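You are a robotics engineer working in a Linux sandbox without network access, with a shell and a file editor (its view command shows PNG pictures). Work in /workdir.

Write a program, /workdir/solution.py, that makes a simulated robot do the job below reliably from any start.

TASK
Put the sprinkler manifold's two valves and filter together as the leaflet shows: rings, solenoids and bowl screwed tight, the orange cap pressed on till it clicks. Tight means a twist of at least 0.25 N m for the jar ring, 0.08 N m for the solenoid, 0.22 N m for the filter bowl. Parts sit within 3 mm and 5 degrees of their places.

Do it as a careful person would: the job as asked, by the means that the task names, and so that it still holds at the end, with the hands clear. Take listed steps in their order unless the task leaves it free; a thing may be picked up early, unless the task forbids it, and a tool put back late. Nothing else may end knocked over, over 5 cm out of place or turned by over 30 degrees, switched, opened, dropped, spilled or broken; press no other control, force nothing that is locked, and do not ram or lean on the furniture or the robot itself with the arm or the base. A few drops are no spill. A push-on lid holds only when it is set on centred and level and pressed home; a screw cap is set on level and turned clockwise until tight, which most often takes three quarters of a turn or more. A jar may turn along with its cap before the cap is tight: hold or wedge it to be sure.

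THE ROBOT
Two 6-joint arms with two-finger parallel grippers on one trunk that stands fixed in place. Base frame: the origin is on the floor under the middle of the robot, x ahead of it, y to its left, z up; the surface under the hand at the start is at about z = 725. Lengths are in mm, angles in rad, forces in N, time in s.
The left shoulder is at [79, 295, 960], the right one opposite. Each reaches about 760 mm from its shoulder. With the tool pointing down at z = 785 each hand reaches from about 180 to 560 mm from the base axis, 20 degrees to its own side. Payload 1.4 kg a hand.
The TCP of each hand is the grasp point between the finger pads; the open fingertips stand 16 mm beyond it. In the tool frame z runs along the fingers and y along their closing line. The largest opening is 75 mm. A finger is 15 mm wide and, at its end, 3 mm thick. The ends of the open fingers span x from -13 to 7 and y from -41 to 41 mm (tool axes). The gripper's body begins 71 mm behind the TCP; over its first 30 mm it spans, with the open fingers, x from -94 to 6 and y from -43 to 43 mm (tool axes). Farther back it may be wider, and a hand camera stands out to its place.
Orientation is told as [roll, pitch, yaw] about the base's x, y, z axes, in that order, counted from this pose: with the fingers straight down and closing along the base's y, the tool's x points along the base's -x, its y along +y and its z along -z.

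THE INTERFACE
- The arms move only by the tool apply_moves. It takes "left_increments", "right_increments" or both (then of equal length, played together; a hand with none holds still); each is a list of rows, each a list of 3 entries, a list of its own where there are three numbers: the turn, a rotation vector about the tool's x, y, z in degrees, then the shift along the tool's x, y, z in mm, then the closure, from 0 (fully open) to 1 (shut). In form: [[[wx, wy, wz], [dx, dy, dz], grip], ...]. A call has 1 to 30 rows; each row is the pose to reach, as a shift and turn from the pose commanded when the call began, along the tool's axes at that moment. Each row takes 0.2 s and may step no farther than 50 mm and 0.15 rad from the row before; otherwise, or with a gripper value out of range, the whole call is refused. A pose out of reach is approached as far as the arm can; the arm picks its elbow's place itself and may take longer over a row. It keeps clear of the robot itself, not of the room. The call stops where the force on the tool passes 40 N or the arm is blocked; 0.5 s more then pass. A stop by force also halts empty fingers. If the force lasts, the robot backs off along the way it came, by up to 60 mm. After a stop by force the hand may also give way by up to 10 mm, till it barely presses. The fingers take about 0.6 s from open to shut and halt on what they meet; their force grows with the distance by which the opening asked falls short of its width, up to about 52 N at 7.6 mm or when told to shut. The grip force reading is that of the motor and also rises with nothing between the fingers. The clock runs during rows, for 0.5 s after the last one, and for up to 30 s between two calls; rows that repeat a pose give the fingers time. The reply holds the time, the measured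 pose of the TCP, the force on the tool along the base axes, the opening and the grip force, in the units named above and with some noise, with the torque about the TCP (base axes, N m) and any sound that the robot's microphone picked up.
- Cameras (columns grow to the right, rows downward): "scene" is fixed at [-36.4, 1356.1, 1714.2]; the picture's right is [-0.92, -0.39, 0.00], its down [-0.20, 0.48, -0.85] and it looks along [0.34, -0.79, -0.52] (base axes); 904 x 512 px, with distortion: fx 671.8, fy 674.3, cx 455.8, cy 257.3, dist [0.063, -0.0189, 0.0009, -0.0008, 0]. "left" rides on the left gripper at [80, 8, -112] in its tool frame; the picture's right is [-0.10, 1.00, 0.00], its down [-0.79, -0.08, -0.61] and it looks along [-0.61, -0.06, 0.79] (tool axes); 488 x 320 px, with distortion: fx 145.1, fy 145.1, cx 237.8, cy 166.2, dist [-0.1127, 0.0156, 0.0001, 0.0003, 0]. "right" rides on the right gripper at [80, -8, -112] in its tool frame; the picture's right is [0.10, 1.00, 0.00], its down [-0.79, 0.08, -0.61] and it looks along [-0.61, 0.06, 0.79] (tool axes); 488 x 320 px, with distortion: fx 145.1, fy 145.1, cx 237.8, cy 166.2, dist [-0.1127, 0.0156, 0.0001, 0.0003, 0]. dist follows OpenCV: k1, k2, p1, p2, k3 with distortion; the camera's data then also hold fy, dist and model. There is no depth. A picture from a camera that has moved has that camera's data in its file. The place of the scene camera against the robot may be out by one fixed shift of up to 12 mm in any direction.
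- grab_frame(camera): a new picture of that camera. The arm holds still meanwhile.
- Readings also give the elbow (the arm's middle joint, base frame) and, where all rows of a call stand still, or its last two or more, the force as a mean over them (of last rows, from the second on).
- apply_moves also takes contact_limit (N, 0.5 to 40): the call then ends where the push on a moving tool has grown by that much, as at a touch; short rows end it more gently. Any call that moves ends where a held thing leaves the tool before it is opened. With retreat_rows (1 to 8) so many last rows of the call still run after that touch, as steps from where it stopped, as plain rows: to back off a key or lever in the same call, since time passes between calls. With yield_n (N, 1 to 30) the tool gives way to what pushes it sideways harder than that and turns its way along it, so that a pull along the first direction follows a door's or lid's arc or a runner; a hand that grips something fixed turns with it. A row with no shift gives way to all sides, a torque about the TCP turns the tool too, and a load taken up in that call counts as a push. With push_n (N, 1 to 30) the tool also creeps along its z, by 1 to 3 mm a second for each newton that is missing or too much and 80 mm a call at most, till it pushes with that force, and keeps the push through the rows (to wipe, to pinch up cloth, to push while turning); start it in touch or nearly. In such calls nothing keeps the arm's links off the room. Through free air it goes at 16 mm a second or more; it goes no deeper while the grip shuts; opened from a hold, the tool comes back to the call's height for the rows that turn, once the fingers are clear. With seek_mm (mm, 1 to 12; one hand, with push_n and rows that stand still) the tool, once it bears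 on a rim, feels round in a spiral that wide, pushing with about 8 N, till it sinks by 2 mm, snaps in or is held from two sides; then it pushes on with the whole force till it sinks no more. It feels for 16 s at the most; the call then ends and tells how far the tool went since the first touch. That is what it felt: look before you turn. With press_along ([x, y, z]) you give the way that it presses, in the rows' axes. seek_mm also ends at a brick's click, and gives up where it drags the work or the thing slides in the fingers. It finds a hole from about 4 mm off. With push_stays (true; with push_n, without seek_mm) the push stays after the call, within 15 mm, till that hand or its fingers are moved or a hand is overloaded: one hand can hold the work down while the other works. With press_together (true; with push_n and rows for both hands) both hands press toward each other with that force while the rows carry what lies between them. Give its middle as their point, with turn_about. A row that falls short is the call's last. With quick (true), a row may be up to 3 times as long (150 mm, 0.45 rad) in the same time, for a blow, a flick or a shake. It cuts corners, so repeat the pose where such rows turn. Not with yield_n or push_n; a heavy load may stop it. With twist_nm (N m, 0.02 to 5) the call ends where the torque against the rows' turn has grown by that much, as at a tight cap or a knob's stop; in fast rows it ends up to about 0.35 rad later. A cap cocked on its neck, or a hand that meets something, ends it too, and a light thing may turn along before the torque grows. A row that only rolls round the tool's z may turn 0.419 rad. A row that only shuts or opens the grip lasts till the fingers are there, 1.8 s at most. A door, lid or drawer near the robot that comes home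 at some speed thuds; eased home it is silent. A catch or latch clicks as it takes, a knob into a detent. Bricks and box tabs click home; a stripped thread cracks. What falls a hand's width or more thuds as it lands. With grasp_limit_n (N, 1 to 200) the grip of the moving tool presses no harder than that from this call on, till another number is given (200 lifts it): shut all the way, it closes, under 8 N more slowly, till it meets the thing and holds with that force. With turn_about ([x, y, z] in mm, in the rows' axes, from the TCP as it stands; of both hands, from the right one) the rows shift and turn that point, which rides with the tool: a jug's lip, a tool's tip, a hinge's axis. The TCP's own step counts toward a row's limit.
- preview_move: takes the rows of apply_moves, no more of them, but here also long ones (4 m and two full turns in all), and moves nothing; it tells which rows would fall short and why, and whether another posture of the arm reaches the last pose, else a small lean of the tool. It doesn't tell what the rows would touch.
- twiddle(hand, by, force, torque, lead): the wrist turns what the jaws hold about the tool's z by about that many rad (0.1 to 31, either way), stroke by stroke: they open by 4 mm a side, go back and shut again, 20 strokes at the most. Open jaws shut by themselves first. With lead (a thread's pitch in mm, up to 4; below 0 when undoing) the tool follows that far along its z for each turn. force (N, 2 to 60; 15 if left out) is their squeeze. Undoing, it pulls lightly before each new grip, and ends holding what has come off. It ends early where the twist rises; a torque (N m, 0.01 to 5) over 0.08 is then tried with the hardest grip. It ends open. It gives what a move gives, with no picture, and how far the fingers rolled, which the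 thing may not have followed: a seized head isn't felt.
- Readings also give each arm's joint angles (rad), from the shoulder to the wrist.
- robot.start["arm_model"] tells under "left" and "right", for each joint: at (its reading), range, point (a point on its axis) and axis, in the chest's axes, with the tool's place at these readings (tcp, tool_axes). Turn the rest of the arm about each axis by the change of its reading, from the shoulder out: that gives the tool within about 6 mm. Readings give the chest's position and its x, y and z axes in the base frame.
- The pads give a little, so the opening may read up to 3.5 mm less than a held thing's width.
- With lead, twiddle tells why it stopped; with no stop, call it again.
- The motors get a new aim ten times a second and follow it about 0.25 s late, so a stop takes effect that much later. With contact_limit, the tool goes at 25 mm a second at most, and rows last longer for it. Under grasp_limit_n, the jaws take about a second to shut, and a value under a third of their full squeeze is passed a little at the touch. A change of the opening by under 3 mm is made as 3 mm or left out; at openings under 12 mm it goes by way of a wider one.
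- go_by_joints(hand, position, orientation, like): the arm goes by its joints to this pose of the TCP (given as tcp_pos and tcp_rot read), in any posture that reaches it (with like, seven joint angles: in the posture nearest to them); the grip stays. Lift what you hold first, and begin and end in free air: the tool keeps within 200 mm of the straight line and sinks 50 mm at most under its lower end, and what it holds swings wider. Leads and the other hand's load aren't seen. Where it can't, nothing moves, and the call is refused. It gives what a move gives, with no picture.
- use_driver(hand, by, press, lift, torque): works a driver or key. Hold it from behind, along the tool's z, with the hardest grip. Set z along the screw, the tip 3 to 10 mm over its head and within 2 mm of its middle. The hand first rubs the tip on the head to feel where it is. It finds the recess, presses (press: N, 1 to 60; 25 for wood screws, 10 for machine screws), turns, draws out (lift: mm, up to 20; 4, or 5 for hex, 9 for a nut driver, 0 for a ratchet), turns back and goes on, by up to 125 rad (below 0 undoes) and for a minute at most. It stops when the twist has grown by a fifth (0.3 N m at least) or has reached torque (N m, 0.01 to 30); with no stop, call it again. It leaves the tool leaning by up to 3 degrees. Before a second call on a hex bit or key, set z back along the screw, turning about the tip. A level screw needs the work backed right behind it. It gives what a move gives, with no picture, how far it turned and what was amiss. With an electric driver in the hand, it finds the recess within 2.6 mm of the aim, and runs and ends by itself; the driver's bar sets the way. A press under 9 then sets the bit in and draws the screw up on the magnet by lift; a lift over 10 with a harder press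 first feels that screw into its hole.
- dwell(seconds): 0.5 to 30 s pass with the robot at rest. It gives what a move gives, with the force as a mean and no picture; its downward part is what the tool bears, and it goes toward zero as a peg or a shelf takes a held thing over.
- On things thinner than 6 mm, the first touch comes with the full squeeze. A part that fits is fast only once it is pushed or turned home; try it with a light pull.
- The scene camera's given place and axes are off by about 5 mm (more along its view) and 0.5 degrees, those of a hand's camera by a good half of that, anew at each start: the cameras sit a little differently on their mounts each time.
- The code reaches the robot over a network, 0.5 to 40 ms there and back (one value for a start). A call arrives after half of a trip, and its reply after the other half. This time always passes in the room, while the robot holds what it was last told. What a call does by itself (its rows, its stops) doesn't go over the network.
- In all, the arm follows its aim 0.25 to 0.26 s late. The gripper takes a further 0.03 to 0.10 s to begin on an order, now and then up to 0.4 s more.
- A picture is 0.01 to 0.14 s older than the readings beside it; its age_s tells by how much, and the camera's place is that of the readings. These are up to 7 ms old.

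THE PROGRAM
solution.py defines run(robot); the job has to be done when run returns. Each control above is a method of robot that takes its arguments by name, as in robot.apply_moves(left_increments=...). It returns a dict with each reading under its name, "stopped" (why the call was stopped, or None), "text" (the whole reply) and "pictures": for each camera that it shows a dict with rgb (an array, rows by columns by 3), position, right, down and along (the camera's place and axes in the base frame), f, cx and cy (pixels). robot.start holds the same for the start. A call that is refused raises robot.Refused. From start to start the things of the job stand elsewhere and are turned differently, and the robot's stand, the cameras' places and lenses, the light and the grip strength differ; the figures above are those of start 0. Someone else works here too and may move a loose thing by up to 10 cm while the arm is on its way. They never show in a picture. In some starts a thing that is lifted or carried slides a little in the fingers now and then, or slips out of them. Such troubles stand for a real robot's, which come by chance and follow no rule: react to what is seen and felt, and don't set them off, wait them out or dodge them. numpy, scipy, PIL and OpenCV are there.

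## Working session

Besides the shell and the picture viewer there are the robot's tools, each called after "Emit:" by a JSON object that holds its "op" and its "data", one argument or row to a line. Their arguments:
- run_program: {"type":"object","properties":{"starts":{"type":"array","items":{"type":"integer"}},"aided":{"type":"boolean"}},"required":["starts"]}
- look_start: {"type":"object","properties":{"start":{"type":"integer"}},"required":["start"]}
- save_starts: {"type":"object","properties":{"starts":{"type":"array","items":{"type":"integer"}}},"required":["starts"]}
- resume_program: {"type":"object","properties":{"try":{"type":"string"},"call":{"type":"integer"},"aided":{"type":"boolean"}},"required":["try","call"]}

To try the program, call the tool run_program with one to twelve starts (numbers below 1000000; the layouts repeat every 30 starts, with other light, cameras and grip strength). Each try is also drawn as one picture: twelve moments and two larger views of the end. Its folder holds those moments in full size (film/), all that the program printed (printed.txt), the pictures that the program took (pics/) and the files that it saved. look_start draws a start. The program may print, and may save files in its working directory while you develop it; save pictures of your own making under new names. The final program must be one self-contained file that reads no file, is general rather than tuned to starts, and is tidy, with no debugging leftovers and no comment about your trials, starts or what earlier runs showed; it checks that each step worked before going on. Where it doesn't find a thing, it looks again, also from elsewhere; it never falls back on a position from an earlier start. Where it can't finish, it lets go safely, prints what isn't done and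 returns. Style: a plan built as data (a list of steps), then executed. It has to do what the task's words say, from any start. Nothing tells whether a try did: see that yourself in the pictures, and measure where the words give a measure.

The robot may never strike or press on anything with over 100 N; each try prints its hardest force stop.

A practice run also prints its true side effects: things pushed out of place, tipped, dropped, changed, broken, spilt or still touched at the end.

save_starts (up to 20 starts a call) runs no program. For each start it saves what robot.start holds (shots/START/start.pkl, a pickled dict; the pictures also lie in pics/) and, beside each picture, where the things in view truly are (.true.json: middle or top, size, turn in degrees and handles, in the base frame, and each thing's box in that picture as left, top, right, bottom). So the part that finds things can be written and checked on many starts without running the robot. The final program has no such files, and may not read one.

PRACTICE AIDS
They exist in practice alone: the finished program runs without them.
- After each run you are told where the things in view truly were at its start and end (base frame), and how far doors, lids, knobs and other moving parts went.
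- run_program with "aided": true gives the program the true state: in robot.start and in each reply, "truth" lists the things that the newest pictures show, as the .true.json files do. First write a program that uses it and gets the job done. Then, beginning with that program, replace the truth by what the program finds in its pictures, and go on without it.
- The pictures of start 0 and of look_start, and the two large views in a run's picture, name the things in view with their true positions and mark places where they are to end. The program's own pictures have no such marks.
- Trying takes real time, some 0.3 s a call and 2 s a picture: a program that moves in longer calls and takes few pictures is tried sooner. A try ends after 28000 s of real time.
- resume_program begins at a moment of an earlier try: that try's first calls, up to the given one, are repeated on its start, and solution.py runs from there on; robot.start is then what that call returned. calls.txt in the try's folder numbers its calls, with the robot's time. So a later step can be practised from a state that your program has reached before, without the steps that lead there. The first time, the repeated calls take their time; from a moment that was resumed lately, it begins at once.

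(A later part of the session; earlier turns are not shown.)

```bash
cd /workdir; cat src/k_job.py src/b_shapes.py
```

```text
# ---------------------------------------------------------------- the job

def valve_steps(port):
    return [Step(DIAPHRAGM, port, Narrow(50, 21, -4 * DEG, 8), 35.3),
            Step(SPRING, port, Narrow(61.3, 5, 10 * DEG), 55, (DIAPHRAGM,)),
            Step(BONNET, port, Narrow(50, 21, -4 * DEG), 46.3),
            Step(RING, port, Narrow(74.6, 16.5, 5 * DEG, 15), 48, (BONNET,), screw, 39.5, .25, 3),
            Step(PLUNGER, port, Narrow(81.5, 4, hidden=True), 77.2, (BONNET,)),
            Step(SOLENOID, port, Narrow(107.2, 4), 88.3, (BONNET, PLUNGER), screw, 83.5, .08, 1.5)]


PLAN = [step for pair in zip(valve_steps("middle valve"), valve_steps("right valve")) for step in pair] + [
    Step(GASKET, "filter", Narrow(50, 20, 12 * DEG), 49, (), push_down, 36.8, lean=16 * DEG),
    Step(SCREEN, "filter", Narrow(50, 13, -5 * DEG, tight=3.5), 42, lean=3.5 * DEG),
    Step(BOWL, "filter", Narrow(50, 20, 2.5 * DEG), 48.7, (), screw, 39.5, .22, 3),
    Step(CAP, "filter", Narrow(130.5, 7.5, 8 * DEG), 126, (BOWL,), snap_on, 119.5)]


def examine(bench, step, part):
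    """Measure a part in its pictures; tell whether it is there."""
    finder = Finder(bench, part.kind, [Evidence(view, bench, (part,)) for view in part.views], (part,))
    finds = finder.around(part.pose)
    near = part.kind is step.kind and step.misfit(bench, part.pose)[0] < 30
    for height in np.arange(step.home or step.rest, step.rest + 4, 3) if near else ():
        find = finder.judge(step.pose(bench, height), spread(2.5 * DEG, (.8, .8, 1.5)))
        if find.quality > -.2:
            # In its place a part shows little of its colours, so its outline has to speak for it.
            find.quality = max(find.quality, find.share - (.25 if part.seated else .38))
        finds.append(find)
    best = max(finds, key=lambda find: find.worth)
    found(bench, part, best, part.views, "examine", finds, step)  #dbg
    if part.handled and not near:
        best = replace(best, quality=best.quality + .1, share=best.share + .04)
    if best.likely:
        part.pose = best.pose
    return best.likely


def locate(bench, step):
    """The part for a step, seen from close by. If it isn't where it was, it is sought near there
    and then all over the bench."""
    refuted, surveys = [], 0
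    while len(refuted) < 12:
        loose = [part for part in bench.parts if part.kind is step.kind and not part.port]
        if bench.missing(step.kind) and surveys < (1 if loose else 4):
            search_bench(bench, refuted if surveys % 2 else ())
            bench.goodwill = min(bench.goodwill + .04 * bool(bench.missing(step.kind)), .12)
            surveys += 1
            continue
        if not loose:
            break
        part = min(loose, key=lambda part: min(step.misfit(bench, part.pose)[0], 35))
        if part.views and examine(bench, step, part) and step.is_placed(bench, part):
            return part
        part.views = bench.look_closely(part.middle)
        if examine(bench, step, part):
            return part
        bench.parts.remove(part)
        refuted.append(part)
        bench.goodwill = min(bench.goodwill + .04, .12)
        if len(refuted) % 3:
            take_stock(bench, part.views, [step.kind], refuted)
    raise Missing(f"the {step.kind.name} is not to be found")


def put_in(bench, step, leg):
    """Set the held part in its place and let go of it; it keeps pictures of the result."""
    arm, part, insertion = leg.arm, leg.arm.part, Insertion(bench, step, leg.arm, leg.put)
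    insertion.approach()
    if part.kind.soft:
        insertion.hook()
    elif step.narrow.hidden:
        insertion.feel()
    else:
        insertion.insert()
    if step.fasten is screw:
        for watcher in insertion.arms[1:]:
            bench.park(watcher)
        arm.through(arc(arm.aim, insertion.point, 0, 30 * DEG))
    elif step.fasten is snap_on:
        press(arm, insertion.point, range(5, 31, 5))
    let_go(arm)
    part.seated = True
    bench.loosen(.4)
    withdraw(bench, arm)
    part.views = [bench.look(each) for each in (insertion.arms[:1] if step.fasten is screw else insertion.arms)]


def bring(bench, step, part):
    """Carry a part to its place, or as far toward it as one grip allows."""
    leg = step.plan_leg(bench, part)
    if leg is None:
        return dislodge(bench, step, part)
    origin = part.pose
    take(bench, part, leg)
    try:
        put_in(bench, step, leg) if leg.last else set_down(bench, leg)
    except Trouble as trouble:
        note("put back", trouble)  #dbg
        leg.arm.mishaps.append(leg.arm.readings)
        if leg.arm.part:
            with suppress(Trouble):
                leg.arm.straight(clear_of(bench, leg.arm, leg.arm.pose, [leg.arm["opening"]], 6, Z), 5)
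            bench.park(bench.other(leg.arm))
            set_down(bench, replace(leg, put=leg.take, target=origin))
        raise trouble


def dislodge(bench, step, part):
    """Do something about a part that cannot be taken as it lies."""
    if part.kind.soft and norm(part.middle - carry(bench.board, GASKET_STAND)) < 15:
        return unseat(bench, part)
    if part.kind.soft and step.misfit(bench, part.pose)[0] < 8:
        return push_down(bench, step, part)
    bench.parts.sort(key=lambda other: other is part)
    choices = [(part, Grips(end_grips(part.kind)))] if part.kind.length < 35 else []
    for thing, grips in chain(choices, ((other, Grips.of(other.kind)) for other in in_the_way(bench, part))):
        if thing is not part:
            thing.views = bench.look_closely(thing.middle)
        leg = (thing is part or examine(bench, step, thing)) and plan_aside(bench, thing, grips)
        if leg:
            take(bench, thing, leg)
            return set_down(bench, leg)
    raise Missed(f"no way to take the {part.kind.name}")


def free_hands(bench):
    """Put down what is still held, open the fingers and draw the hands back from whatever they are at."""
    for arm in bench.arms:
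        with suppress(Trouble):
            if arm.part:
                pose = arm.pose @ arm.hold
                floor = bench.on_top(carry(pose, part_balls(arm.part.kind)[:, :3]))[:, 2].max()
                arm.straight(moved(arm.aim, (lowered(arm.part.kind, pose, floor) - pose)[:3, 3]), 8, contact_limit=12)
        with suppress(Trouble):
            if arm.part:
                let_go(arm)
            elif arm.closure > 1 - (arm["opening"] - 2) / FULL_OPENING:
                arm.set_opening(open_width(arm["opening"] / 2 + 1))
            if bench.room(arm, arm.readings[None], bench.obstacles())[0] < 8 or arm.reply["stopped"]:
                withdraw(bench, arm)


def carry_out(bench, step):
    """Look at the part and make the next move with it, again and again, till the step is seen to be done."""
    idle, misses, lowest, last, bench.goodwill = 0, 0, np.inf, None, 0.
    for number in range(20):
        part = None
        try:
            part = locate(bench, step)
            height = step.misfit(bench, part.pose)[2]
            note("STEP", part.kind.name, step.port, np.array(step.misfit(bench, part.pose)) * [1, 57.3, 1], idle)  #dbg
            if step.is_done(bench, part):
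                part.pose, part.port, part.views = step.pose(bench, step.home or step.rest), step.port, []
                for arm in bench.arms:
                    arm.mishaps = arm.mishaps if not number else []
                return
            idle, lowest = (idle + 1, lowest) if height > lowest - 1 else (0, height)
            if step.fasten and step.is_placed(bench, part) and (idle < 2 or height < step.rest - 2.5):
                part.views = []
                step.fasten(bench, step, part)
            else:
                idle, lowest = 0, np.inf
                bring(bench, step, part)
        except Missing:
            raise
        except Exception as trouble:
            print(f"{step.kind.name}, {step.port}: {trouble}")
            troubled(bench, step, trouble)  #dbg
            last = trouble
            recover(bench, trouble, part)
            if isinstance(trouble, Blocked):
                raise
            misses += isinstance(trouble, Missed) and step.misfit(bench, part.pose)[0] > 30
            if misses > 2:
                # It may have been something else that was taken for the part.
                misses = 0
                bench.parts.remove(part)
    raise Trouble(last or f"the {step.kind.name} does not stay in its place")


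def recover(bench, trouble, part):
    """After a mishap, anything may have been moved."""
    bench.loosen(1.5)
    if isinstance(trouble, Slipped) and part:
        part.pose = frame(EYE, bench.on_top(part.middle[None])[0])
    for each in bench.parts:
        each.views = []
    for arm in bench.arms:
        arm.mishaps.append(arm.readings)
    free_hands(bench)


def reopen(bench, step):
    """Where a part does not go in, the step before it at that port is checked again."""
    earlier = [other for other in PLAN[:PLAN.index(step)] if other.port == step.port][-1:]
    for part in bench.parts:
        if earlier and part.port == step.port and part.kind is earlier[0].kind:
            part.port = None
    return earlier


def run(robot):
    bench, steps, setbacks = Bench(robot), list(PLAN), 0
    try:
        search_bench(bench)
        while steps:
            try:
                carry_out(bench, steps[0])
                steps.pop(0)
            except Blocked:
                setbacks += 1
                if setbacks > 6:
                    raise
                steps[:0] = reopen(bench, steps[0])
    except Exception as trouble:
        print(f"Given up: {trouble}. Not done:", "; ".join(f"{step.kind.name} ({step.port})" for step in steps))
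    free_hands(bench)
    for arm in bench.arms:
        with suppress(Trouble):
            bench.park(arm)
    if not steps:
        print("The valves and the filter are put together.")
# ---------------------------------------------------------------- shapes

class Lathe:
    """A body of revolution about z. Its profile runs anticlockwise through (r, z) or
    (r, z, colour); a colour holds from that corner on."""

    def __init__(self, profile, around=40, lengthwise=5):
        self.corners = np.array([p[:2] for p in profile], float)
        colours = []
        for corner in profile[:-1]:
            colours.append(corner[2] if len(corner) > 2 else colours[-1])
        self.colours = np.array(colours, float)
        self.around, self.lengthwise = around, lengthwise
        self.sides = np.diff(self.corners, axis=0)
        self.normals = unit(self.sides[:, ::-1] * [1, -1])
        r, z = self.corners.T
        self.middle = Z * (z.min() + z.max()) / 2
        self.radius = np.hypot(r, z - self.middle[2]).max()
        self.drums, levels = [], np.unique(z)
        walls = np.maximum(r[:-1], r[1:])
        for low, high in zip(levels, levels[1:]):
            rising, falling = (z[:-1] <= low) & (z[1:] >= high), (z[:-1] >= high) & (z[1:] <= low)
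            drum = [walls[rising].max(), walls[falling].max(initial=-99), low, high]
            if self.drums and self.drums[-1][:2] == drum[:2]:
                drum[2] = self.drums.pop()[2]
            self.drums.append(drum)

    def distance(self, points, wider_than=0):
        """How far points are from the body, taken as a stack of drums; negative inside."""
        r, z = np.hypot(points[..., 0], points[..., 1]), points[..., 2]
        least = np.full(r.shape, np.inf)
        for outer, inner, low, high in self.drums:
            if outer > wider_than:
                a, b = np.maximum(r - outer, inner - r), np.maximum(low - z, z - high)
                outside = np.hypot(np.maximum(a, 0), np.maximum(b, 0))
                least = np.minimum(least, outside + np.minimum(np.maximum(a, b), 0))
        return least

    def cast(self, eye, rays):
        """Distance, colour and normal where rays meet the surface."""
        nr, nz = self.normals.T
        r0, z0 = self.corners[:-1].T
        k = nr * r0 + nz * (z0 - eye[2])
        a = np.outer(rays[:, 0] ** 2 + rays[:, 1] ** 2, nr ** 2) - np.outer(rays[:, 2] ** 2, nz ** 2)
        b = np.outer(rays[:, :2] @ eye[:2], nr ** 2) + np.outer(rays[:, 2], nz * k)
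        root = np.sqrt(np.maximum(b * b - a * (nr ** 2 * (eye[:2] @ eye[:2]) - k * k), 0))
        t = np.stack([-b - root, -b + root], 1) / np.where(abs(a) < 1e-12, 1e-12, a)[:, None]
        x, y, z = (eye[i] + t * rays[:, i, None, None] for i in range(3))
        dr, dz = np.sqrt(x * x + y * y) - r0, z - z0
        share = (dr * self.sides[:, 0] + dz * self.sides[:, 1]) / norm(self.sides) ** 2
        on_side = (t > 0) & (share >= 0) & (share <= 1) & (abs(dr * nr + dz * nz) < .01)
        t = np.where(on_side, t, np.inf).reshape(len(rays), -1)
        side, t = t.argmin(1) % len(nr), t.min(1)
        outward = unit(eye[:2] + rays[:, :2] * np.minimum(t, 1e4)[:, None])
        return t, self.colours[side], np.c_[outward * nr[side, None], nz[side]]

    def outline(self, eye):
        """Points, directions and lengths of the rims and of the flanks as seen from the eye."""
        rims = self.corners[self.corners[:, 0] > 0]
        r, z = np.repeat(rims, self.around, 0).T
        a = np.tile(np.arange(self.around) * 2 * np.pi / self.around, len(rims))
        pieces = [(np.c_[r * np.cos(a), r * np.sin(a), z], np.c_[-np.sin(a), np.cos(a), 0 * a],
                   r * 2 * np.pi / self.around)]
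        n = self.lengthwise
        for corner, side, normal in zip(self.corners, self.sides, self.normals):
            if normal[0] > .05:
                reach = corner[0] + normal[1] / normal[0] * (corner[1] - eye[2])
                half = np.arccos(np.clip(reach / (norm(eye[:2]) + 1e-9), -1, 1))
                for a in np.arctan2(eye[1], eye[0]) + np.array([half, -half]):
                    plane = np.array([[np.cos(a), np.sin(a), 0], Z])
                    pieces.append(((corner + (np.arange(n)[:, None] + .5) / n * side) @ plane,
                                   np.tile(unit(side) @ plane, (n, 1)), np.full(n, norm(side) / n)))
        return [np.concatenate(p) for p in zip(*pieces)]


class Box:
    """A block between two values of x, y and z; a slope (normal, offset) may cut a piece off."""

    def __init__(self, x, y, z, colour=(np.nan,) * 3, counts=(8, 8, 1), slopes=()):
        low, high = np.sort([x, y, z]).T.astype(float)
        self.middle, self.half, self.radius = (low + high) / 2, (high - low) / 2, norm(high - low) / 2
        self.colour, self.counts = np.array(colour, float), counts
        self.normals = np.vstack([EYE, -EYE] + [s[0] for s in slopes])
        self.offsets = np.r_[high, -low, [s[1] for s in slopes]]

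    def distance(self, points):
        beyond = abs(points - self.middle) - self.half
        past_slopes = (points @ self.normals[6:].T - self.offsets[6:]).max(-1, initial=-np.inf)
        return np.maximum(norm(np.maximum(beyond, 0)) + np.minimum(beyond.max(-1), 0), past_slopes)

    def cast(self, eye, rays):
        rate = rays @ self.normals.T
        t = (self.offsets - self.normals @ eye) / np.where(abs(rate) < 1e-12, 1e-12, rate)
        entries = np.where(rate < 0, t, -np.inf)
        enter, leave = entries.max(1), np.where(rate >= 0, t, np.inf).min(1)
        return (np.where((enter < leave) & (enter > 0), enter, np.inf),
                np.broadcast_to(self.colour, rays.shape), self.normals[entries.argmax(1)])

    def outline(self, eye):
        pieces = []
        for i, n in enumerate(self.counts):
            spans = [(-1, 1)] * 3
            spans[i] = (2 * np.arange(n) + 1) / n - 1
            pieces.append((self.middle + np.stack(grid(*spans), 1) * self.half,
                           np.tile(EYE[i], (4 * n, 1)), np.full(4 * n, 2 * self.half[i] / n)))
        return [np.concatenate(p) for p in zip(*pieces)]


def placed(pose, bodies):
    """A body is a pair of shape and pose."""
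    return [(shape, pose @ own) for shape, own in bodies]


def cast(bodies, eye, rays):
    """Distance, shaded colour and number of the first body that each ray meets."""
    depth, colour = np.full(len(rays), np.inf), np.full(rays.shape, np.nan)
    owner = np.full(len(rays), -1)
    for i, (shape, pose) in enumerate(bodies):
        middle = carry(pose, shape.middle) - eye
        ahead = rays @ middle
        near = np.flatnonzero((middle @ middle - ahead ** 2 < shape.radius ** 2)
                              & (ahead - shape.radius < depth) & (ahead + shape.radius > 0))
        if len(near):
            t, paint, normal = shape.cast((eye - pose[:3, 3]) @ pose[:3, :3], rays[near] @ pose[:3, :3])
            hit = t < depth[near]
            near = near[hit]
            depth[near], owner[near] = t[hit], i
            colour[near] = paint[hit] * (.78 + .22 * normal[hit] @ pose[2, :3])[:, None]
    return depth, colour, owner


def gaps(bodies, points, radii, far=30):
    """The room between each ball and the bodies, told up to far."""
    flat = points.reshape(-1, 3)
    radii = np.broadcast_to(radii, points.shape[:-1]).ravel()
    room = np.full(len(flat), float(far))
    low, high = flat.min(0) - radii.max() - far, flat.max(0) + radii.max() + far
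    squares = (flat * flat).sum(1)
    for shape, pose in bodies:
        middle = carry(pose, shape.middle)
        if norm(middle - np.clip(middle, low, high)) < shape.radius:
            near = np.flatnonzero(squares - 2 * flat @ middle + middle @ middle
                                  < (shape.radius + radii + far) ** 2)
            local = (flat[near] - pose[:3, 3]) @ pose[:3, :3]
            room[near] = np.minimum(room[near], shape.distance(local) - radii[near])
    return room.reshape(points.shape[:-1])
```

```bash
cd /workdir; cat src/c_model.py src/e_arm.py
```

```text
# ---------------------------------------------------------------- the bench and the parts

WOOD, CLOTH, PLATE, CLEAT = (185, 150, 100), (105, 125, 102), (62, 66, 76), (160, 112, 68)
HOUSING, PIPE, LABEL, PEG = (42, 46, 42), (205, 203, 198), (175, 170, 160), (150, 112, 70)
RED, WHITE, GREY, GREEN = (165, 52, 42), (200, 200, 195), (105, 108, 112), (42, 100, 55)
BLACK, YELLOW, MESH, ORANGE = (36, 36, 36), (200, 165, 25), (120, 106, 76), (205, 95, 25)
BLUE, STEEL, HOLE, RUST = (40, 75, 145), (165, 165, 162), (14, 14, 14), (105, 42, 6)
SHADE, MIRROR = (50, 52, 55), (np.nan,) * 3

# The board's frame has its origin in the middle of its top; the manifold's frame is the same
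# when it stands midway between its cleats.
BOARD_TOP, BOARD_HALF, BOARD_THICK = 737, (140, 325), 12
PORTS = {"middle valve": (40, 0), "right valve": (40, -86), "filter": (40, 86)}
PEGS = [(-92, 128, 4.7, 6.2), (-92, 80, 4.7, 6.2), (-92, -87.8, 4.1, 13.5),
        (-92, -149.8, 4.1, 13.5), (-8, -286.2, 9.1, 9)]
GASKET_STAND = (-8, -212, 8)


def board_bodies():
    (x, y), here = BOARD_HALF, frame()
    bodies = [(Box((-x, x), (-y, y), (-BOARD_THICK, 0), WOOD, (40, 90, 1)), here),
              (Box((-23.8, -13), (-30, 30), (0, 5.8), CLEAT, (4, 14, 2)), here)]
    bodies += [(Box((15.3, 75.3), (123 * s, 133.8 * s), (0, 5.8), CLEAT, (14, 4, 2)), here)
               for s in (1, -1)]
    bodies += [(Lathe([(r, 0, PEG), (r, h), (0, h)], 12, 2), shift(x, y)) for x, y, r, h in PEGS]
    socket = Lathe([(8.3, 0, PEG), (8.3, 8.3), (4.1, 8.3, (50, 35, 20)), (4.1, 0), (0, 0)], 16, 2)
    stand = Lathe([(22.5, 0, PEG), (22.5, 8), (19.8, 8), (19.8, 12, CLEAT), (0, 12)], 24, 1)
    return bodies + [(socket, shift(-92, 22)), (socket, shift(-92, -26)),
                     (stand, shift(*GASKET_STAND[:2]))]


VALVE = Lathe([(24.8, 5, HOUSING), (24.8, 50), (21.4, 50), (21.4, 43), (15.4, 43, HOLE), (15.4, 30),
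               (8.8, 30), (8.8, 34.8, (130, 130, 128)), (4.6, 34.8, HOLE), (0, 34.8)])
FILTER_HEAD = Lathe([(20.1, 5, HOUSING), (20.1, 33), (24.4, 33), (24.4, 37), (20.1, 37), (20.1, 50),
                     (13.1, 50, HOLE), (13.1, 20), (0, 20)])
MOUTHS = {name: (FILTER_HEAD if name == "filter" else VALVE, shift(*place)) for name, place in PORTS.items()}


def manifold_bodies():
    outlet = Lathe([(0, 0, HOUSING), (14, 0), (14, 11), (12.5, 11), (12.5, 75)], 24)
    pipe = [(0, -109, PIPE), (16, -109)]
    for start in (-64.4, 21.6):
        pipe += [(16, start), (12.6, start), (12.6, start + 42.8), (16, start + 42.8)]
    pipe = Lathe(pipe + [(16, 107.7), (0, 107.7)], 20, 8)
    bodies = [(Box((-12, 102), (-122, 122), (0, 5), PLATE, (25, 50, 1)), frame()),
              (pipe, frame(turn(X, -90 * DEG), (86.3, 0, 21)))]
    for name, (_, y) in PORTS.items():
        bodies += [MOUTHS[name],
                   (outlet, frame(turn(Y, 90 * DEG), (-9.7, y, 21))),
                   (Box((-6.6, 2.2), (y - 35.2, y - 16.6), (5, 5.2), LABEL, (4, 6, 1)), frame())]
    return bodies


BOARD, MANIFOLD = board_bodies(), manifold_bodies()
TABLE = [(Box((-350, 330), (-600, 600), (-60, -BOARD_THICK), CLOTH), frame())]
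# Room that is left to the leaflet behind the board and to the tray and the cloths beside it.
SURROUNDINGS = [(Box((0, 30), (-245, 260), (0, 320)), frame(turn(Y, 15 * DEG), (148, 0, -12))),
                (Box((-165, 135), (365, 650), (-12, 20)), frame()),
                (Box((-175, 100), (378, 650), (-12, 40)), frame()),
                (Box((-200, 300), (-650, -385), (-12, 20)), frame()),
                (Box((-136, 108), (-590, -372), (-12, 50)), frame())]


@dataclass(eq=False)
class Kind:
    """A kind of part. Its frame has the origin at its foot and z along its axis."""
    name: str
    count: int
    shape: Lathe
    bands: tuple                # where it may be held: (radius, from z, to z)
    squeeze: float              # N
    reversible: bool = False    # both ends are alike
    soft: bool = False
    outline: float = .14        # the least share of its outline that shows as edges

    @property
    def length(self):
        return 2 * self.shape.middle[2]

    @property
    def radius(self):
        return self.shape.corners[:, 0].max()


DIAPHRAGM = Kind("diaphragm", 2, Lathe([
    (0, 0, WHITE), (9, 0), (9, 8, RED), (20.9, 8), (20.9, 11), (9.6, 11, WHITE), (9.6, 19.3),
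    (4.55, 19.3), (4.55, 26), (0, 26)]), ((9.6, 11, 19.3),), 15)
SPRING = Kind("spring", 2, Lathe([
    (5.3, 0, STEEL), (6.8, 0), (6.8, 18), (5.3, 18), (5.3, 0)], 24), ((6.8, 0, 18),), 30, True)
BONNET = Kind("bonnet", 2, Lathe([
    (0, 20, SHADE), (13, 20), (13, 0, GREY), (20.9, 0), (20.9, 6), (16.3, 6), (16.3, 28.3),
    (12.4, 28.3), (12.4, 46), (8.2, 46, SHADE), (8.2, 37, HOLE), (0, 37)]),
    ((16.3, 6, 28.3), (12.4, 28.3, 46)), 30)
RING = Kind("jar ring", 2, Lathe([
    (25.3, 0, GREEN), (29.4, 0), (29.4, 17.5), (16.9, 17.5), (16.9, 15, (20, 45, 25)), (25.3, 15),
    (25.3, 0)]), ((29.4, 0, 17.5),), 28)
PLUNGER = Kind("plunger", 2, Lathe([
    (0, 0, STEEL), (3, 0), (4, 1, MIRROR), (4, 29, STEEL), (3, 30), (0, 30)], 16),
    ((4, 1, 29),), 45, True, outline=.4)
SOLENOID = Kind("solenoid", 2, Lathe([
    (0, 6, HOLE), (4.4, 6), (4.4, 0, BLACK), (7.4, 0), (7.4, 8.5), (12.55, 8.5),
    (12.55, 20.4, YELLOW), (12.55, 37, BLACK), (12.55, 46), (0, 46)], 32), ((12.55, 8.5, 46),), 25)
GASKET = Kind("gasket", 1, Lathe([
    (20.5, 0, BLUE), (25.1, 0), (25.1, 3.8), (20.5, 3.8), (20.5, 0)]), (), 15, True, True)
SCREEN = Kind("filter screen", 1, Lathe([
    (9.9, 0, YELLOW), (12.65, 0), (12.65, 7), (12.3, 7, MESH), (12.3, 63, YELLOW), (12.65, 63),
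    (12.65, 70), (9.9, 70, BLACK), (9.9, 0)], 32, 8), ((12.65, 0, 70),), 30, True, outline=.1)
BOWL = Kind("filter bowl", 1, Lathe([
    (0, 70, HOLE), (16, 70), (16, 15), (21, 15), (21, 0, BLACK), (24.1, 0), (24.1, 17.8), (18.9, 17.8),
    (18.9, 78), (15, 80), (7.5, 80), (7.5, 91), (0, 91)], 40, 8), ((18.9, 17.8, 78),), 40)
CAP = Kind("orange cap", 1, Lathe([
    (0, 12, RUST), (8, 12), (8, 0, ORANGE), (11.8, 0), (11.8, 15), (0, 15)], 32),
    ((11.8, 0, 15),), 35)
KINDS = [RING, DIAPHRAGM, CAP, GASKET, BONNET, BOWL, SOLENOID, SCREEN, SPRING, PLUNGER]     # the plainest first


@dataclass(eq=False)
class Part:
    kind: Kind
    pose: np.ndarray
    port: str = None            # where it is fitted
    handled: bool = False       # it has been in a hand, so it is no trick of the light
    seated: bool = False        # it was felt to go into its place
    tight: bool = False
    views: list = field(default_factory=list)   # pictures of it where it lies now

    @property
    def body(self):
        return self.kind.shape, self.pose

    @property
    def middle(self):
        return carry(self.pose, self.kind.shape.middle)

    @property
    def axis(self):
        return self.pose[:3, 2]
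# ---------------------------------------------------------------- the arms

SIDES = {"left": 1, "right": -1}
FINGERS_DOWN = np.diag([-1., 1, -1])
# Each joint: where it sits on the link before, its axis and its angle at a reading of zero.
LINKS = [((0, 0, 0), Z, 0), ((20, 0, 0), Y, 0), ((0, 0, 264), Y, -np.pi / 2),
         ((245, 0, 60), Y, -np.pi / 2), ((0, 0, -74), X, 0), ((0, 0, 0), Z, 0)]
FLANGE = frame(FINGERS_DOWN, (-44, 0, -166.3))
MASSES = [(1, (0, 0, 132), 1.4), (2, (120, 0, 50), 1.), (3, (20, 0, -50), .45),
          (4, (0, 0, -30), .4), (5, (-5, 0, -80), .7)]
LOWEST = np.array([-2.5, -1.535, .55, -1.535, -1.535, -2.059])
HIGHEST = np.array([2.5, 2.059, 3.054, 1.535, 1.535, 2.059])
STIFFNESS = np.array([500, 350, 500, 25, 12, 30])      # N m/rad
FULL_OPENING = 75
# A finger along the tool's z: (z, its edge toward -x, its thickness). Its other edge is at x = 6.5.
FINGER = np.array([(-58, -75, 22.6), (-48, -65, 22.6), (-32, -48.5, 15.1), (-12, -30, 6.5),
                   (2, -16.5, 3.9), (16, -6, 2)])
# The fingers' and the motor's outline as the hand's camera sees it: (x, y from the pad, z).
FINGER_OUTLINE = [[(-52.7, 2.5, -36.2), (-34.1, 1.2, -16.2), (-17.8, -.1, .8), (-5.3, -.4, 12.8)],
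                  [(7, 1.8, 13.3), (6.9, 3.9, 1.8), (6.7, 6.5, -12.2), (6.5, 15.1, -32.2),
                   (6.5, 22.6, -50.2), (7.9, 22.6, -62.2)]]
MOTOR_OUTLINE = [(-43.4, 28.9, -97.2), (-39.9, 27.9, -132.2)]
FINGER_SHAPES = [Box((-75, 7), (0, 24 * s), (-60, 15), BLACK, slopes=[((-.72, 0, .69), 15.5), ((0, .95 * s, .3), 7)])
                 for s in (1, -1)]
PALM = [(Box((-94, 8), (-48, 48), (-90, -58), BLACK), frame()),
        (Lathe([(0, -270, BLACK), (31, -270), (31, -84), (0, -84)]), shift(-44)),
        (Box((0, 106), (-24, 24), (-160, -118), BLACK), frame())]

# Balls (x, y, z, radius) at the hand's corners, and the front top edge (x, z) of the trunk's crossbar from a shoulder.
HAND_CORNERS = np.array([(x, y, z, 29) for x, y, z in product((-86, -2), (-40, 40), (-76, -95))]
                        + [(x, y, z, 0) for x, y, z in product((76, 100), (-18, 18), (-110, -134))]
                        + [(0, 39, 15, 11), (0, -39, 15, 11), (-44, 0, -166, 31)])
CROSSBAR = (102, -96)


def link_frames(angles, shoulder):
    """The frames of the six links and of the tool."""
    frames = [shoulder]
    for i, (place, axis, zero) in enumerate(LINKS):
        frames.append(frames[-1] @ frame(turn(axis, angles[..., i] + zero), place))
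    return frames[1:] + [frames[-1] @ FLANGE]


def joint_angles(tool, shoulder):
    """The angles that put the tool at a pose; NaN out of reach."""
    wrist = inverse(shoulder) @ tool @ inverse(FLANGE)
    x, y, z = np.moveaxis(wrist[..., :3, 3], -1, 0)
    swing = np.arctan2(y, x)
    rest = turn(Z, -swing) @ wrist[..., :3, :3]
    pitch = np.arctan2(rest[..., 0, 2], rest[..., 2, 2])
    out, up = np.hypot(x, y) - 20 + 74 * np.sin(pitch), z + 74 * np.cos(pitch)
    upper, lower = 264, np.hypot(245, 60)
    cosine = (out ** 2 + up ** 2 - upper ** 2 - lower ** 2) / (2 * upper * lower)
    bend = np.where(abs(cosine) < 1, np.arccos(np.clip(cosine, -1, 1)), np.nan)
    lift = np.arctan2(out, up) - np.arctan2(lower * np.sin(bend), upper + lower * cosine)
    elbow = bend + np.arctan2(60, 245)
    return np.stack([swing, lift, elbow, (pitch - lift - elbow + 2 * np.pi) % (2 * np.pi) - np.pi,
                     np.arcsin(np.clip(-rest[..., 1, 2], -1, 1)),
                     np.arctan2(rest[..., 1, 0], rest[..., 1, 1])], -1)


def gravity_torques(angles):
    frames = link_frames(np.nan_to_num(angles), frame())
    torques = np.zeros(np.shape(angles))
    for link, place, mass in MASSES:
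        centre = (frames[link] @ np.r_[place, 1])[..., :3]
        for j in range(1, link + 1):
            lever, axis = centre - frames[j][..., :3, 3], frames[j][..., :3, :3] @ LINKS[j][1]
            torques[..., j] += 9.81e-3 * mass * (lever[..., 0] * axis[..., 1] - lever[..., 1] * axis[..., 0])
    return torques


def slack(angles):
    """The least distance of the joints from their limits and, at 200 mm to the rad, of the hand
    from the trunk; -1 out of reach."""
    beyond = carry(link_frames(angles, frame())[-1], HAND_CORNERS[:, :3])[..., ::2] - CROSSBAR
    room = norm(np.maximum(beyond, 0)) + np.minimum(beyond.max(-1), 0) - HAND_CORNERS[:, 3]
    return np.nan_to_num(np.concatenate([angles - LOWEST, HIGHEST - angles, room / 200], -1).min(-1), nan=-1)


def tool_pose(place, heading=0., tilt=0.):
    """The fingers point down, then are tilted up toward the heading."""
    return frame(turn(Z, heading) @ turn(Y, -np.asarray(tilt)) @ FINGERS_DOWN, place)


def finger_balls(opening):
    """Balls (x, y, z, radius) that stand for the two fingers."""
    balls = []
    for z in (14.8, 10, 4, -3, -11, -20, -30, -41, -52):
        edge, thick = (np.interp(z, FINGER[:, 0], FINGER[:, i]) for i in (1, 2))
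        radius = min(thick / 2, 4)
        count = int((6.5 - edge) / (radius + 5)) + 2
        for x, y in product(np.linspace(edge + radius, 6.5 - radius, count), {radius, thick - radius}):
            balls += [(x, s * (opening / 2 + y), z, radius) for s in (1, -1)]
    return np.array(balls)


def hand_balls(opening):
    """Balls for the fingers, the palm, the motor, the camera and its bracket."""
    palm = np.stack(grid(np.linspace(-86, -2, 7), np.linspace(-40, 40, 6), (-76, -95), [9]), 1)
    motor = np.stack(grid([-44], [0], (-115, -140, -166), [36]), 1)
    camera = np.stack(grid((76, 88, 100), (-18, -6, 6, 18), (-110, -122, -134), [6]), 1)
    bracket = np.stack(grid((0, 20, 40, 60), [0], [-135], [17]), 1)
    return np.vstack([finger_balls(opening), palm, motor, camera, bracket])


class Calibration:
    """Where a hand's camera truly is, given the joints' readings: a Kalman filter over the errors
    of the shoulder's place, of the joints' zeros, their sag and their play, and of the camera's seat."""
    BASE, ZERO, SAG, PLAY, SEAT = (slice(i, i + 6) for i in range(0, 30, 6))

    def __init__(self, shoulder, mount):
        self.shoulder, self.mount = shoulder, mount
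        self.sigma = np.r_[[.8 * DEG] * 3, 18, 18, 5, [1.7 * DEG] * 6, np.array([.01, .3, .3, .6, .6, .6]) * DEG,
                           np.array([.07, .08, .1, .2, .2, .15]) * DEG, [.4 * DEG] * 3, 2, 2, 3.5]
        self.state, self.covariance = np.zeros(30), np.diag(self.sigma ** 2)

    def ends(self, state):
        return self.shoulder @ twist(state[..., self.BASE]), twist(state[..., self.SEAT]) @ self.mount

    def bent(self, angles, state):
        angles = angles + state[..., self.ZERO] + state[..., self.PLAY]
        return angles + state[..., self.SAG] * gravity_torques(angles)

    def camera(self, angles, state=None):
        state = self.state if state is None else state
        shoulder, seat = self.ends(state)
        return link_frames(self.bent(angles, state), shoulder)[-1] @ seat

    def angles(self, camera):
        """The readings at which the camera is at a pose."""
        shoulder, seat = self.ends(self.state)
        true = joint_angles(camera @ inverse(seat), shoulder)
        return true - self.state[self.ZERO] - self.state[self.PLAY] - self.state[self.SAG] * gravity_torques(true)

    def travel(self, change):
        """What was known of the joints' play fades as they move."""
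        kept = np.ones(30)
        kept[self.PLAY] = np.exp(-abs(change) / .05 - norm(change) / .5)
        self.state *= kept
        self.covariance = self.covariance * np.outer(kept, kept) + np.diag((1 - kept ** 2) * self.sigma ** 2)

    def loosen(self, play):
        """The board may have slid on the table."""
        self.covariance[self.BASE, self.BASE] += spread((0, 0, play / 600), (play, play, 0))

    def slopes(self, angles):
        """How the camera twists about its own place with each error."""
        here, steps = self.camera(angles), self.sigma * 1e-3
        there = self.camera(angles, self.state + np.diag(steps))
        return np.c_[rotvec(there[:, :3, :3] @ here[:3, :3].T), there[:, :3, 3] - here[:3, 3]].T / steps

    def doubt(self, angles):
        slopes = self.slopes(angles)
        return slopes @ self.covariance @ slopes.T

    def learn(self, angles, camera, noise):
        before = self.state
        for _ in range(3):
            here, slopes = self.camera(angles), self.slopes(angles)
            gain = self.covariance @ slopes.T @ np.linalg.inv(slopes @ self.covariance @ slopes.T + noise)
            miss = untwist(camera @ inverse(here), here[:3, 3]) + slopes @ (self.state - before)
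            self.state = before + gain @ miss
        covariance = self.covariance - gain @ slopes @ self.covariance
        self.covariance = (covariance + covariance.T) / 2


class Arm:
    """One arm, moved in true poses of its tool."""

    def __init__(self, robot, hand):
        self.robot, self.hand, self.side = robot, hand, SIDES[hand]
        self.shoulder = shift(*np.add(robot.start["chest position"], (60, 300 * self.side, 0)))
        self.reply = robot.start
        self.command = self.reading
        self.readings = joint_angles(self.reading, self.shoulder)
        self.mount = inverse(self.reading) @ View(robot.start["pictures"][hand]).pose
        self.calibration = Calibration(self.shoulder, self.mount)
        self.closure, self.adrift = 0., True
        self.part = self.width = None   # what is held, and the opening with which
        self.hold = None                # the held part's pose in the tool's frame
        self.holds = []                 # the same as it was gripped and as it was last seen to have slid
        self.mishaps = []               # joint readings at which the present step has gone wrong

    def __getitem__(self, name):
        return self.reply[f"{self.hand}_{name}"]

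    @property
    def reading(self):
        return frame(Rotation.from_euler("xyz", self["tcp_rot"]).as_matrix() @ FINGERS_DOWN, self["tcp_pos"])

    @property
    def pose(self):
        return self.tool_at(self.readings)

    @property
    def aim(self):
        return self.tool_at(joint_angles(self.command, self.shoulder))

    def tool_at(self, angles):
        return self.calibration.camera(angles) @ inverse(self.mount)

    def angles_for(self, tool):
        return self.calibration.angles(tool @ self.mount)

    def dislike(self, angles):
        """A cost for coming back to where things have gone wrong."""
        return sum(2 * np.exp(-(norm(np.nan_to_num(angles) - mishap) / .4) ** 2) for mishap in self.mishaps)

    def bodies(self, tool):
        half = self["opening"] / 2
        return placed(tool, PALM + [(shape, shift(y=s * half)) for shape, s in zip(FINGER_SHAPES, (1, -1))])

    def link_balls(self, angles):
        """Centres of balls of about 40 mm radius along the arm, from the elbow to the wrist."""
        frames = link_frames(angles, self.shoulder)
        return np.concatenate([carry(frames[2], [(x, 0, 55) for x in range(0, 250, 49)]),
                               carry(frames[3], [(20, 0, -40), (40, 0, -74)])], -2)

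    def take_in(self, reply):
        self.reply = reply
        angles = joint_angles(self.reading, self.shoulder)
        self.calibration.travel(angles - self.readings)
        self.readings = angles

    def go_by_joints(self, command):
        """The only move that sets the commanded pose outright."""
        orientation = Rotation.from_matrix(command[:3, :3] @ FINGERS_DOWN).as_euler("xyz")
        self.take_in(self.robot.go_by_joints(hand=self.hand, position=command[:3, 3].tolist(),
                                             orientation=orientation.tolist()))
        self.command, self.adrift = command, False

    def play(self, commands, **options):
        """Run through poses as the robot reads them; tell whether the arm got to the end."""
        for first in range(0, len(commands), 30):
            steps = inverse(self.command) @ commands[first:first + 30]
            rows = [[(rotvec(s[:3, :3]) / DEG).tolist(), s[:3, 3].tolist(), self.closure] for s in steps]
            self.take_in(self.robot.apply_moves(**{self.hand + "_increments": rows}, **options))
            stopped = self.reply["stopped"] or ""
            if "out of reach" in self.reply["text"] and not stopped:
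                stopped, self.adrift = "out of reach", True
            stopped and "torque" not in stopped and note("stopped", self.hand, stopped[:90])  #dbg
            self.command = self.reading if stopped else commands[first + len(steps) - 1]
            if self.part and (self["opening"] < self.width / 3 or "left the tool" in stopped):
                part, self.part = self.part, None
                part.pose = self.pose @ self.hold
                raise Slipped(f"the {part.kind.name} slipped out of the fingers")
            if stopped:
                return False
        return True

    def check_reach(self, path):
        if np.isnan(path).any() or slack(path).min() < min(slack(self.readings), 0) - .03:
            raise Trouble("a move is out of reach")

    def follow(self, path, pace=30, **options):
        """Run along a list of joint readings, at most pace mm a row, starting and ending gently."""
        pace = np.repeat(np.broadcast_to(pace, len(path)), 12)
        self.check_reach(np.asarray(path))
        path = np.vstack([joint_angles(self.command, self.shoulder), path])
        share = np.linspace(0, len(path) - 1, len(pace) + 1)
        path = np.stack([np.interp(share, np.arange(len(path)), a) for a in path.T], 1)
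        poses = link_frames(path, self.shoulder)[-1]
        turns = norm(rotvec(poses[1:, :3, :3] @ np.swapaxes(poses[:-1, :3, :3], 1, 2)))
        rows = np.r_[0, np.cumsum(np.maximum(norm(np.diff(poses[:, :3, 3], axis=0)) / pace, turns / .11) + 1e-6)]
        speeds = np.ones(int(rows[-1]) + 2)
        speeds[[0, -1]] = .5
        marks = np.cumsum(speeds) / speeds.sum() * rows[-1]
        angles = np.stack([np.interp(marks, rows, a) for a in path.T], 1)
        return self.play(link_frames(angles, self.shoulder)[-1], **options)

    def through(self, tools, **options):
        """Run through true poses, one a row unless they are far apart."""
        angles = self.angles_for(np.asarray(tools))
        self.check_reach(angles)
        commands = [self.command]
        for command in link_frames(angles, self.shoulder)[-1]:
            step = untwist(command @ inverse(commands[-1]), commands[-1][:3, 3])
            commands.extend(between(commands[-1], command, int(max(norm(step[:3]) / .145, norm(step[3:]) / 40)) + 1))
        return self.play(np.array(commands[1:]), **options)

    def straight(self, tool, pace=10, **options):
        start = self.aim
        count = int(norm(tool[:3, 3] - start[:3, 3]) / 10) + 2
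        return self.follow(self.angles_for(between(start, tool, count)), pace, **options)

    def give(self, angles, point, force):
        """How far the soft joints give when the hand pushes on a point with a force."""
        frames = link_frames(angles, self.shoulder)
        torques = [f[:3, :3] @ link[1] @ np.cross(point - f[:3, 3], force) for f, link in zip(frames, LINKS)]
        return np.array(torques) / 1000 / STIFFNESS

    def set_opening(self, opening):
        self.closure = float(np.clip(1 - opening / FULL_OPENING, 0, 1))
        self.play(np.array([self.command]))

    def squeeze(self, force, down_to=0):
        self.closure = 1 - down_to / FULL_OPENING
        self.play(np.array([self.command] * 2), grasp_limit_n=force)

    def lag(self, point):
        """How far a point that rides with the hand is behind where it was sent."""
        return carry(self.aim @ inverse(self.pose), point) - point

    def find_fingers(self, views):
        """Measure the camera's place on the hand by the outline of the open fingers."""
        lines = [np.add(line, (0, FULL_OPENING / 2, 0)) for line in FINGER_OUTLINE] + [np.array(MOTOR_OUTLINE)]
        share = np.linspace(.12, .88, 7)[:, None]
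        sides = [(a * [1, s, 1], b * [1, s, 1])[::s] for line in lines for a, b in zip(line, line[1:]) for s in (1, -1)]
        points = np.vstack([a + share * (b - a) for a, b in sides])
        directions = np.repeat([unit(b - a) for a, b in sides], len(share), 0)
        colours = np.repeat([[(28, 28, 28)], [(110, 110, 100)]], len(points), 1).astype(float)
        motion = frame()
        for reach in (8, 5, 3):
            found = [Edges(v, carry(v.pose @ inverse(self.mount) @ motion, points),
                           directions @ (v.pose @ inverse(self.mount))[:3, :3].T,
                           np.full(len(points), 3.), reach, colours) for v in views]
            slopes = np.vstack([e.slopes(e.view.eye) @ np.kron(np.eye(2), e.view.pose[:3, :3]) for e in found])
            in_camera = inverse(self.mount) @ motion @ self.mount
            x = fit_edges(found, slopes, untwist(inverse(in_camera), np.zeros(3)),
                          spread(.3 * DEG, 2.5) / len(views), reach)[0]
            motion = self.mount @ twist(x) @ in_camera @ inverse(self.mount)
        note("fingers", self.hand, untwist(motion, np.zeros(3)) * ([57] * 3 + [1] * 3))  #dbg
        self.mount = inverse(motion) @ self.mount
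```

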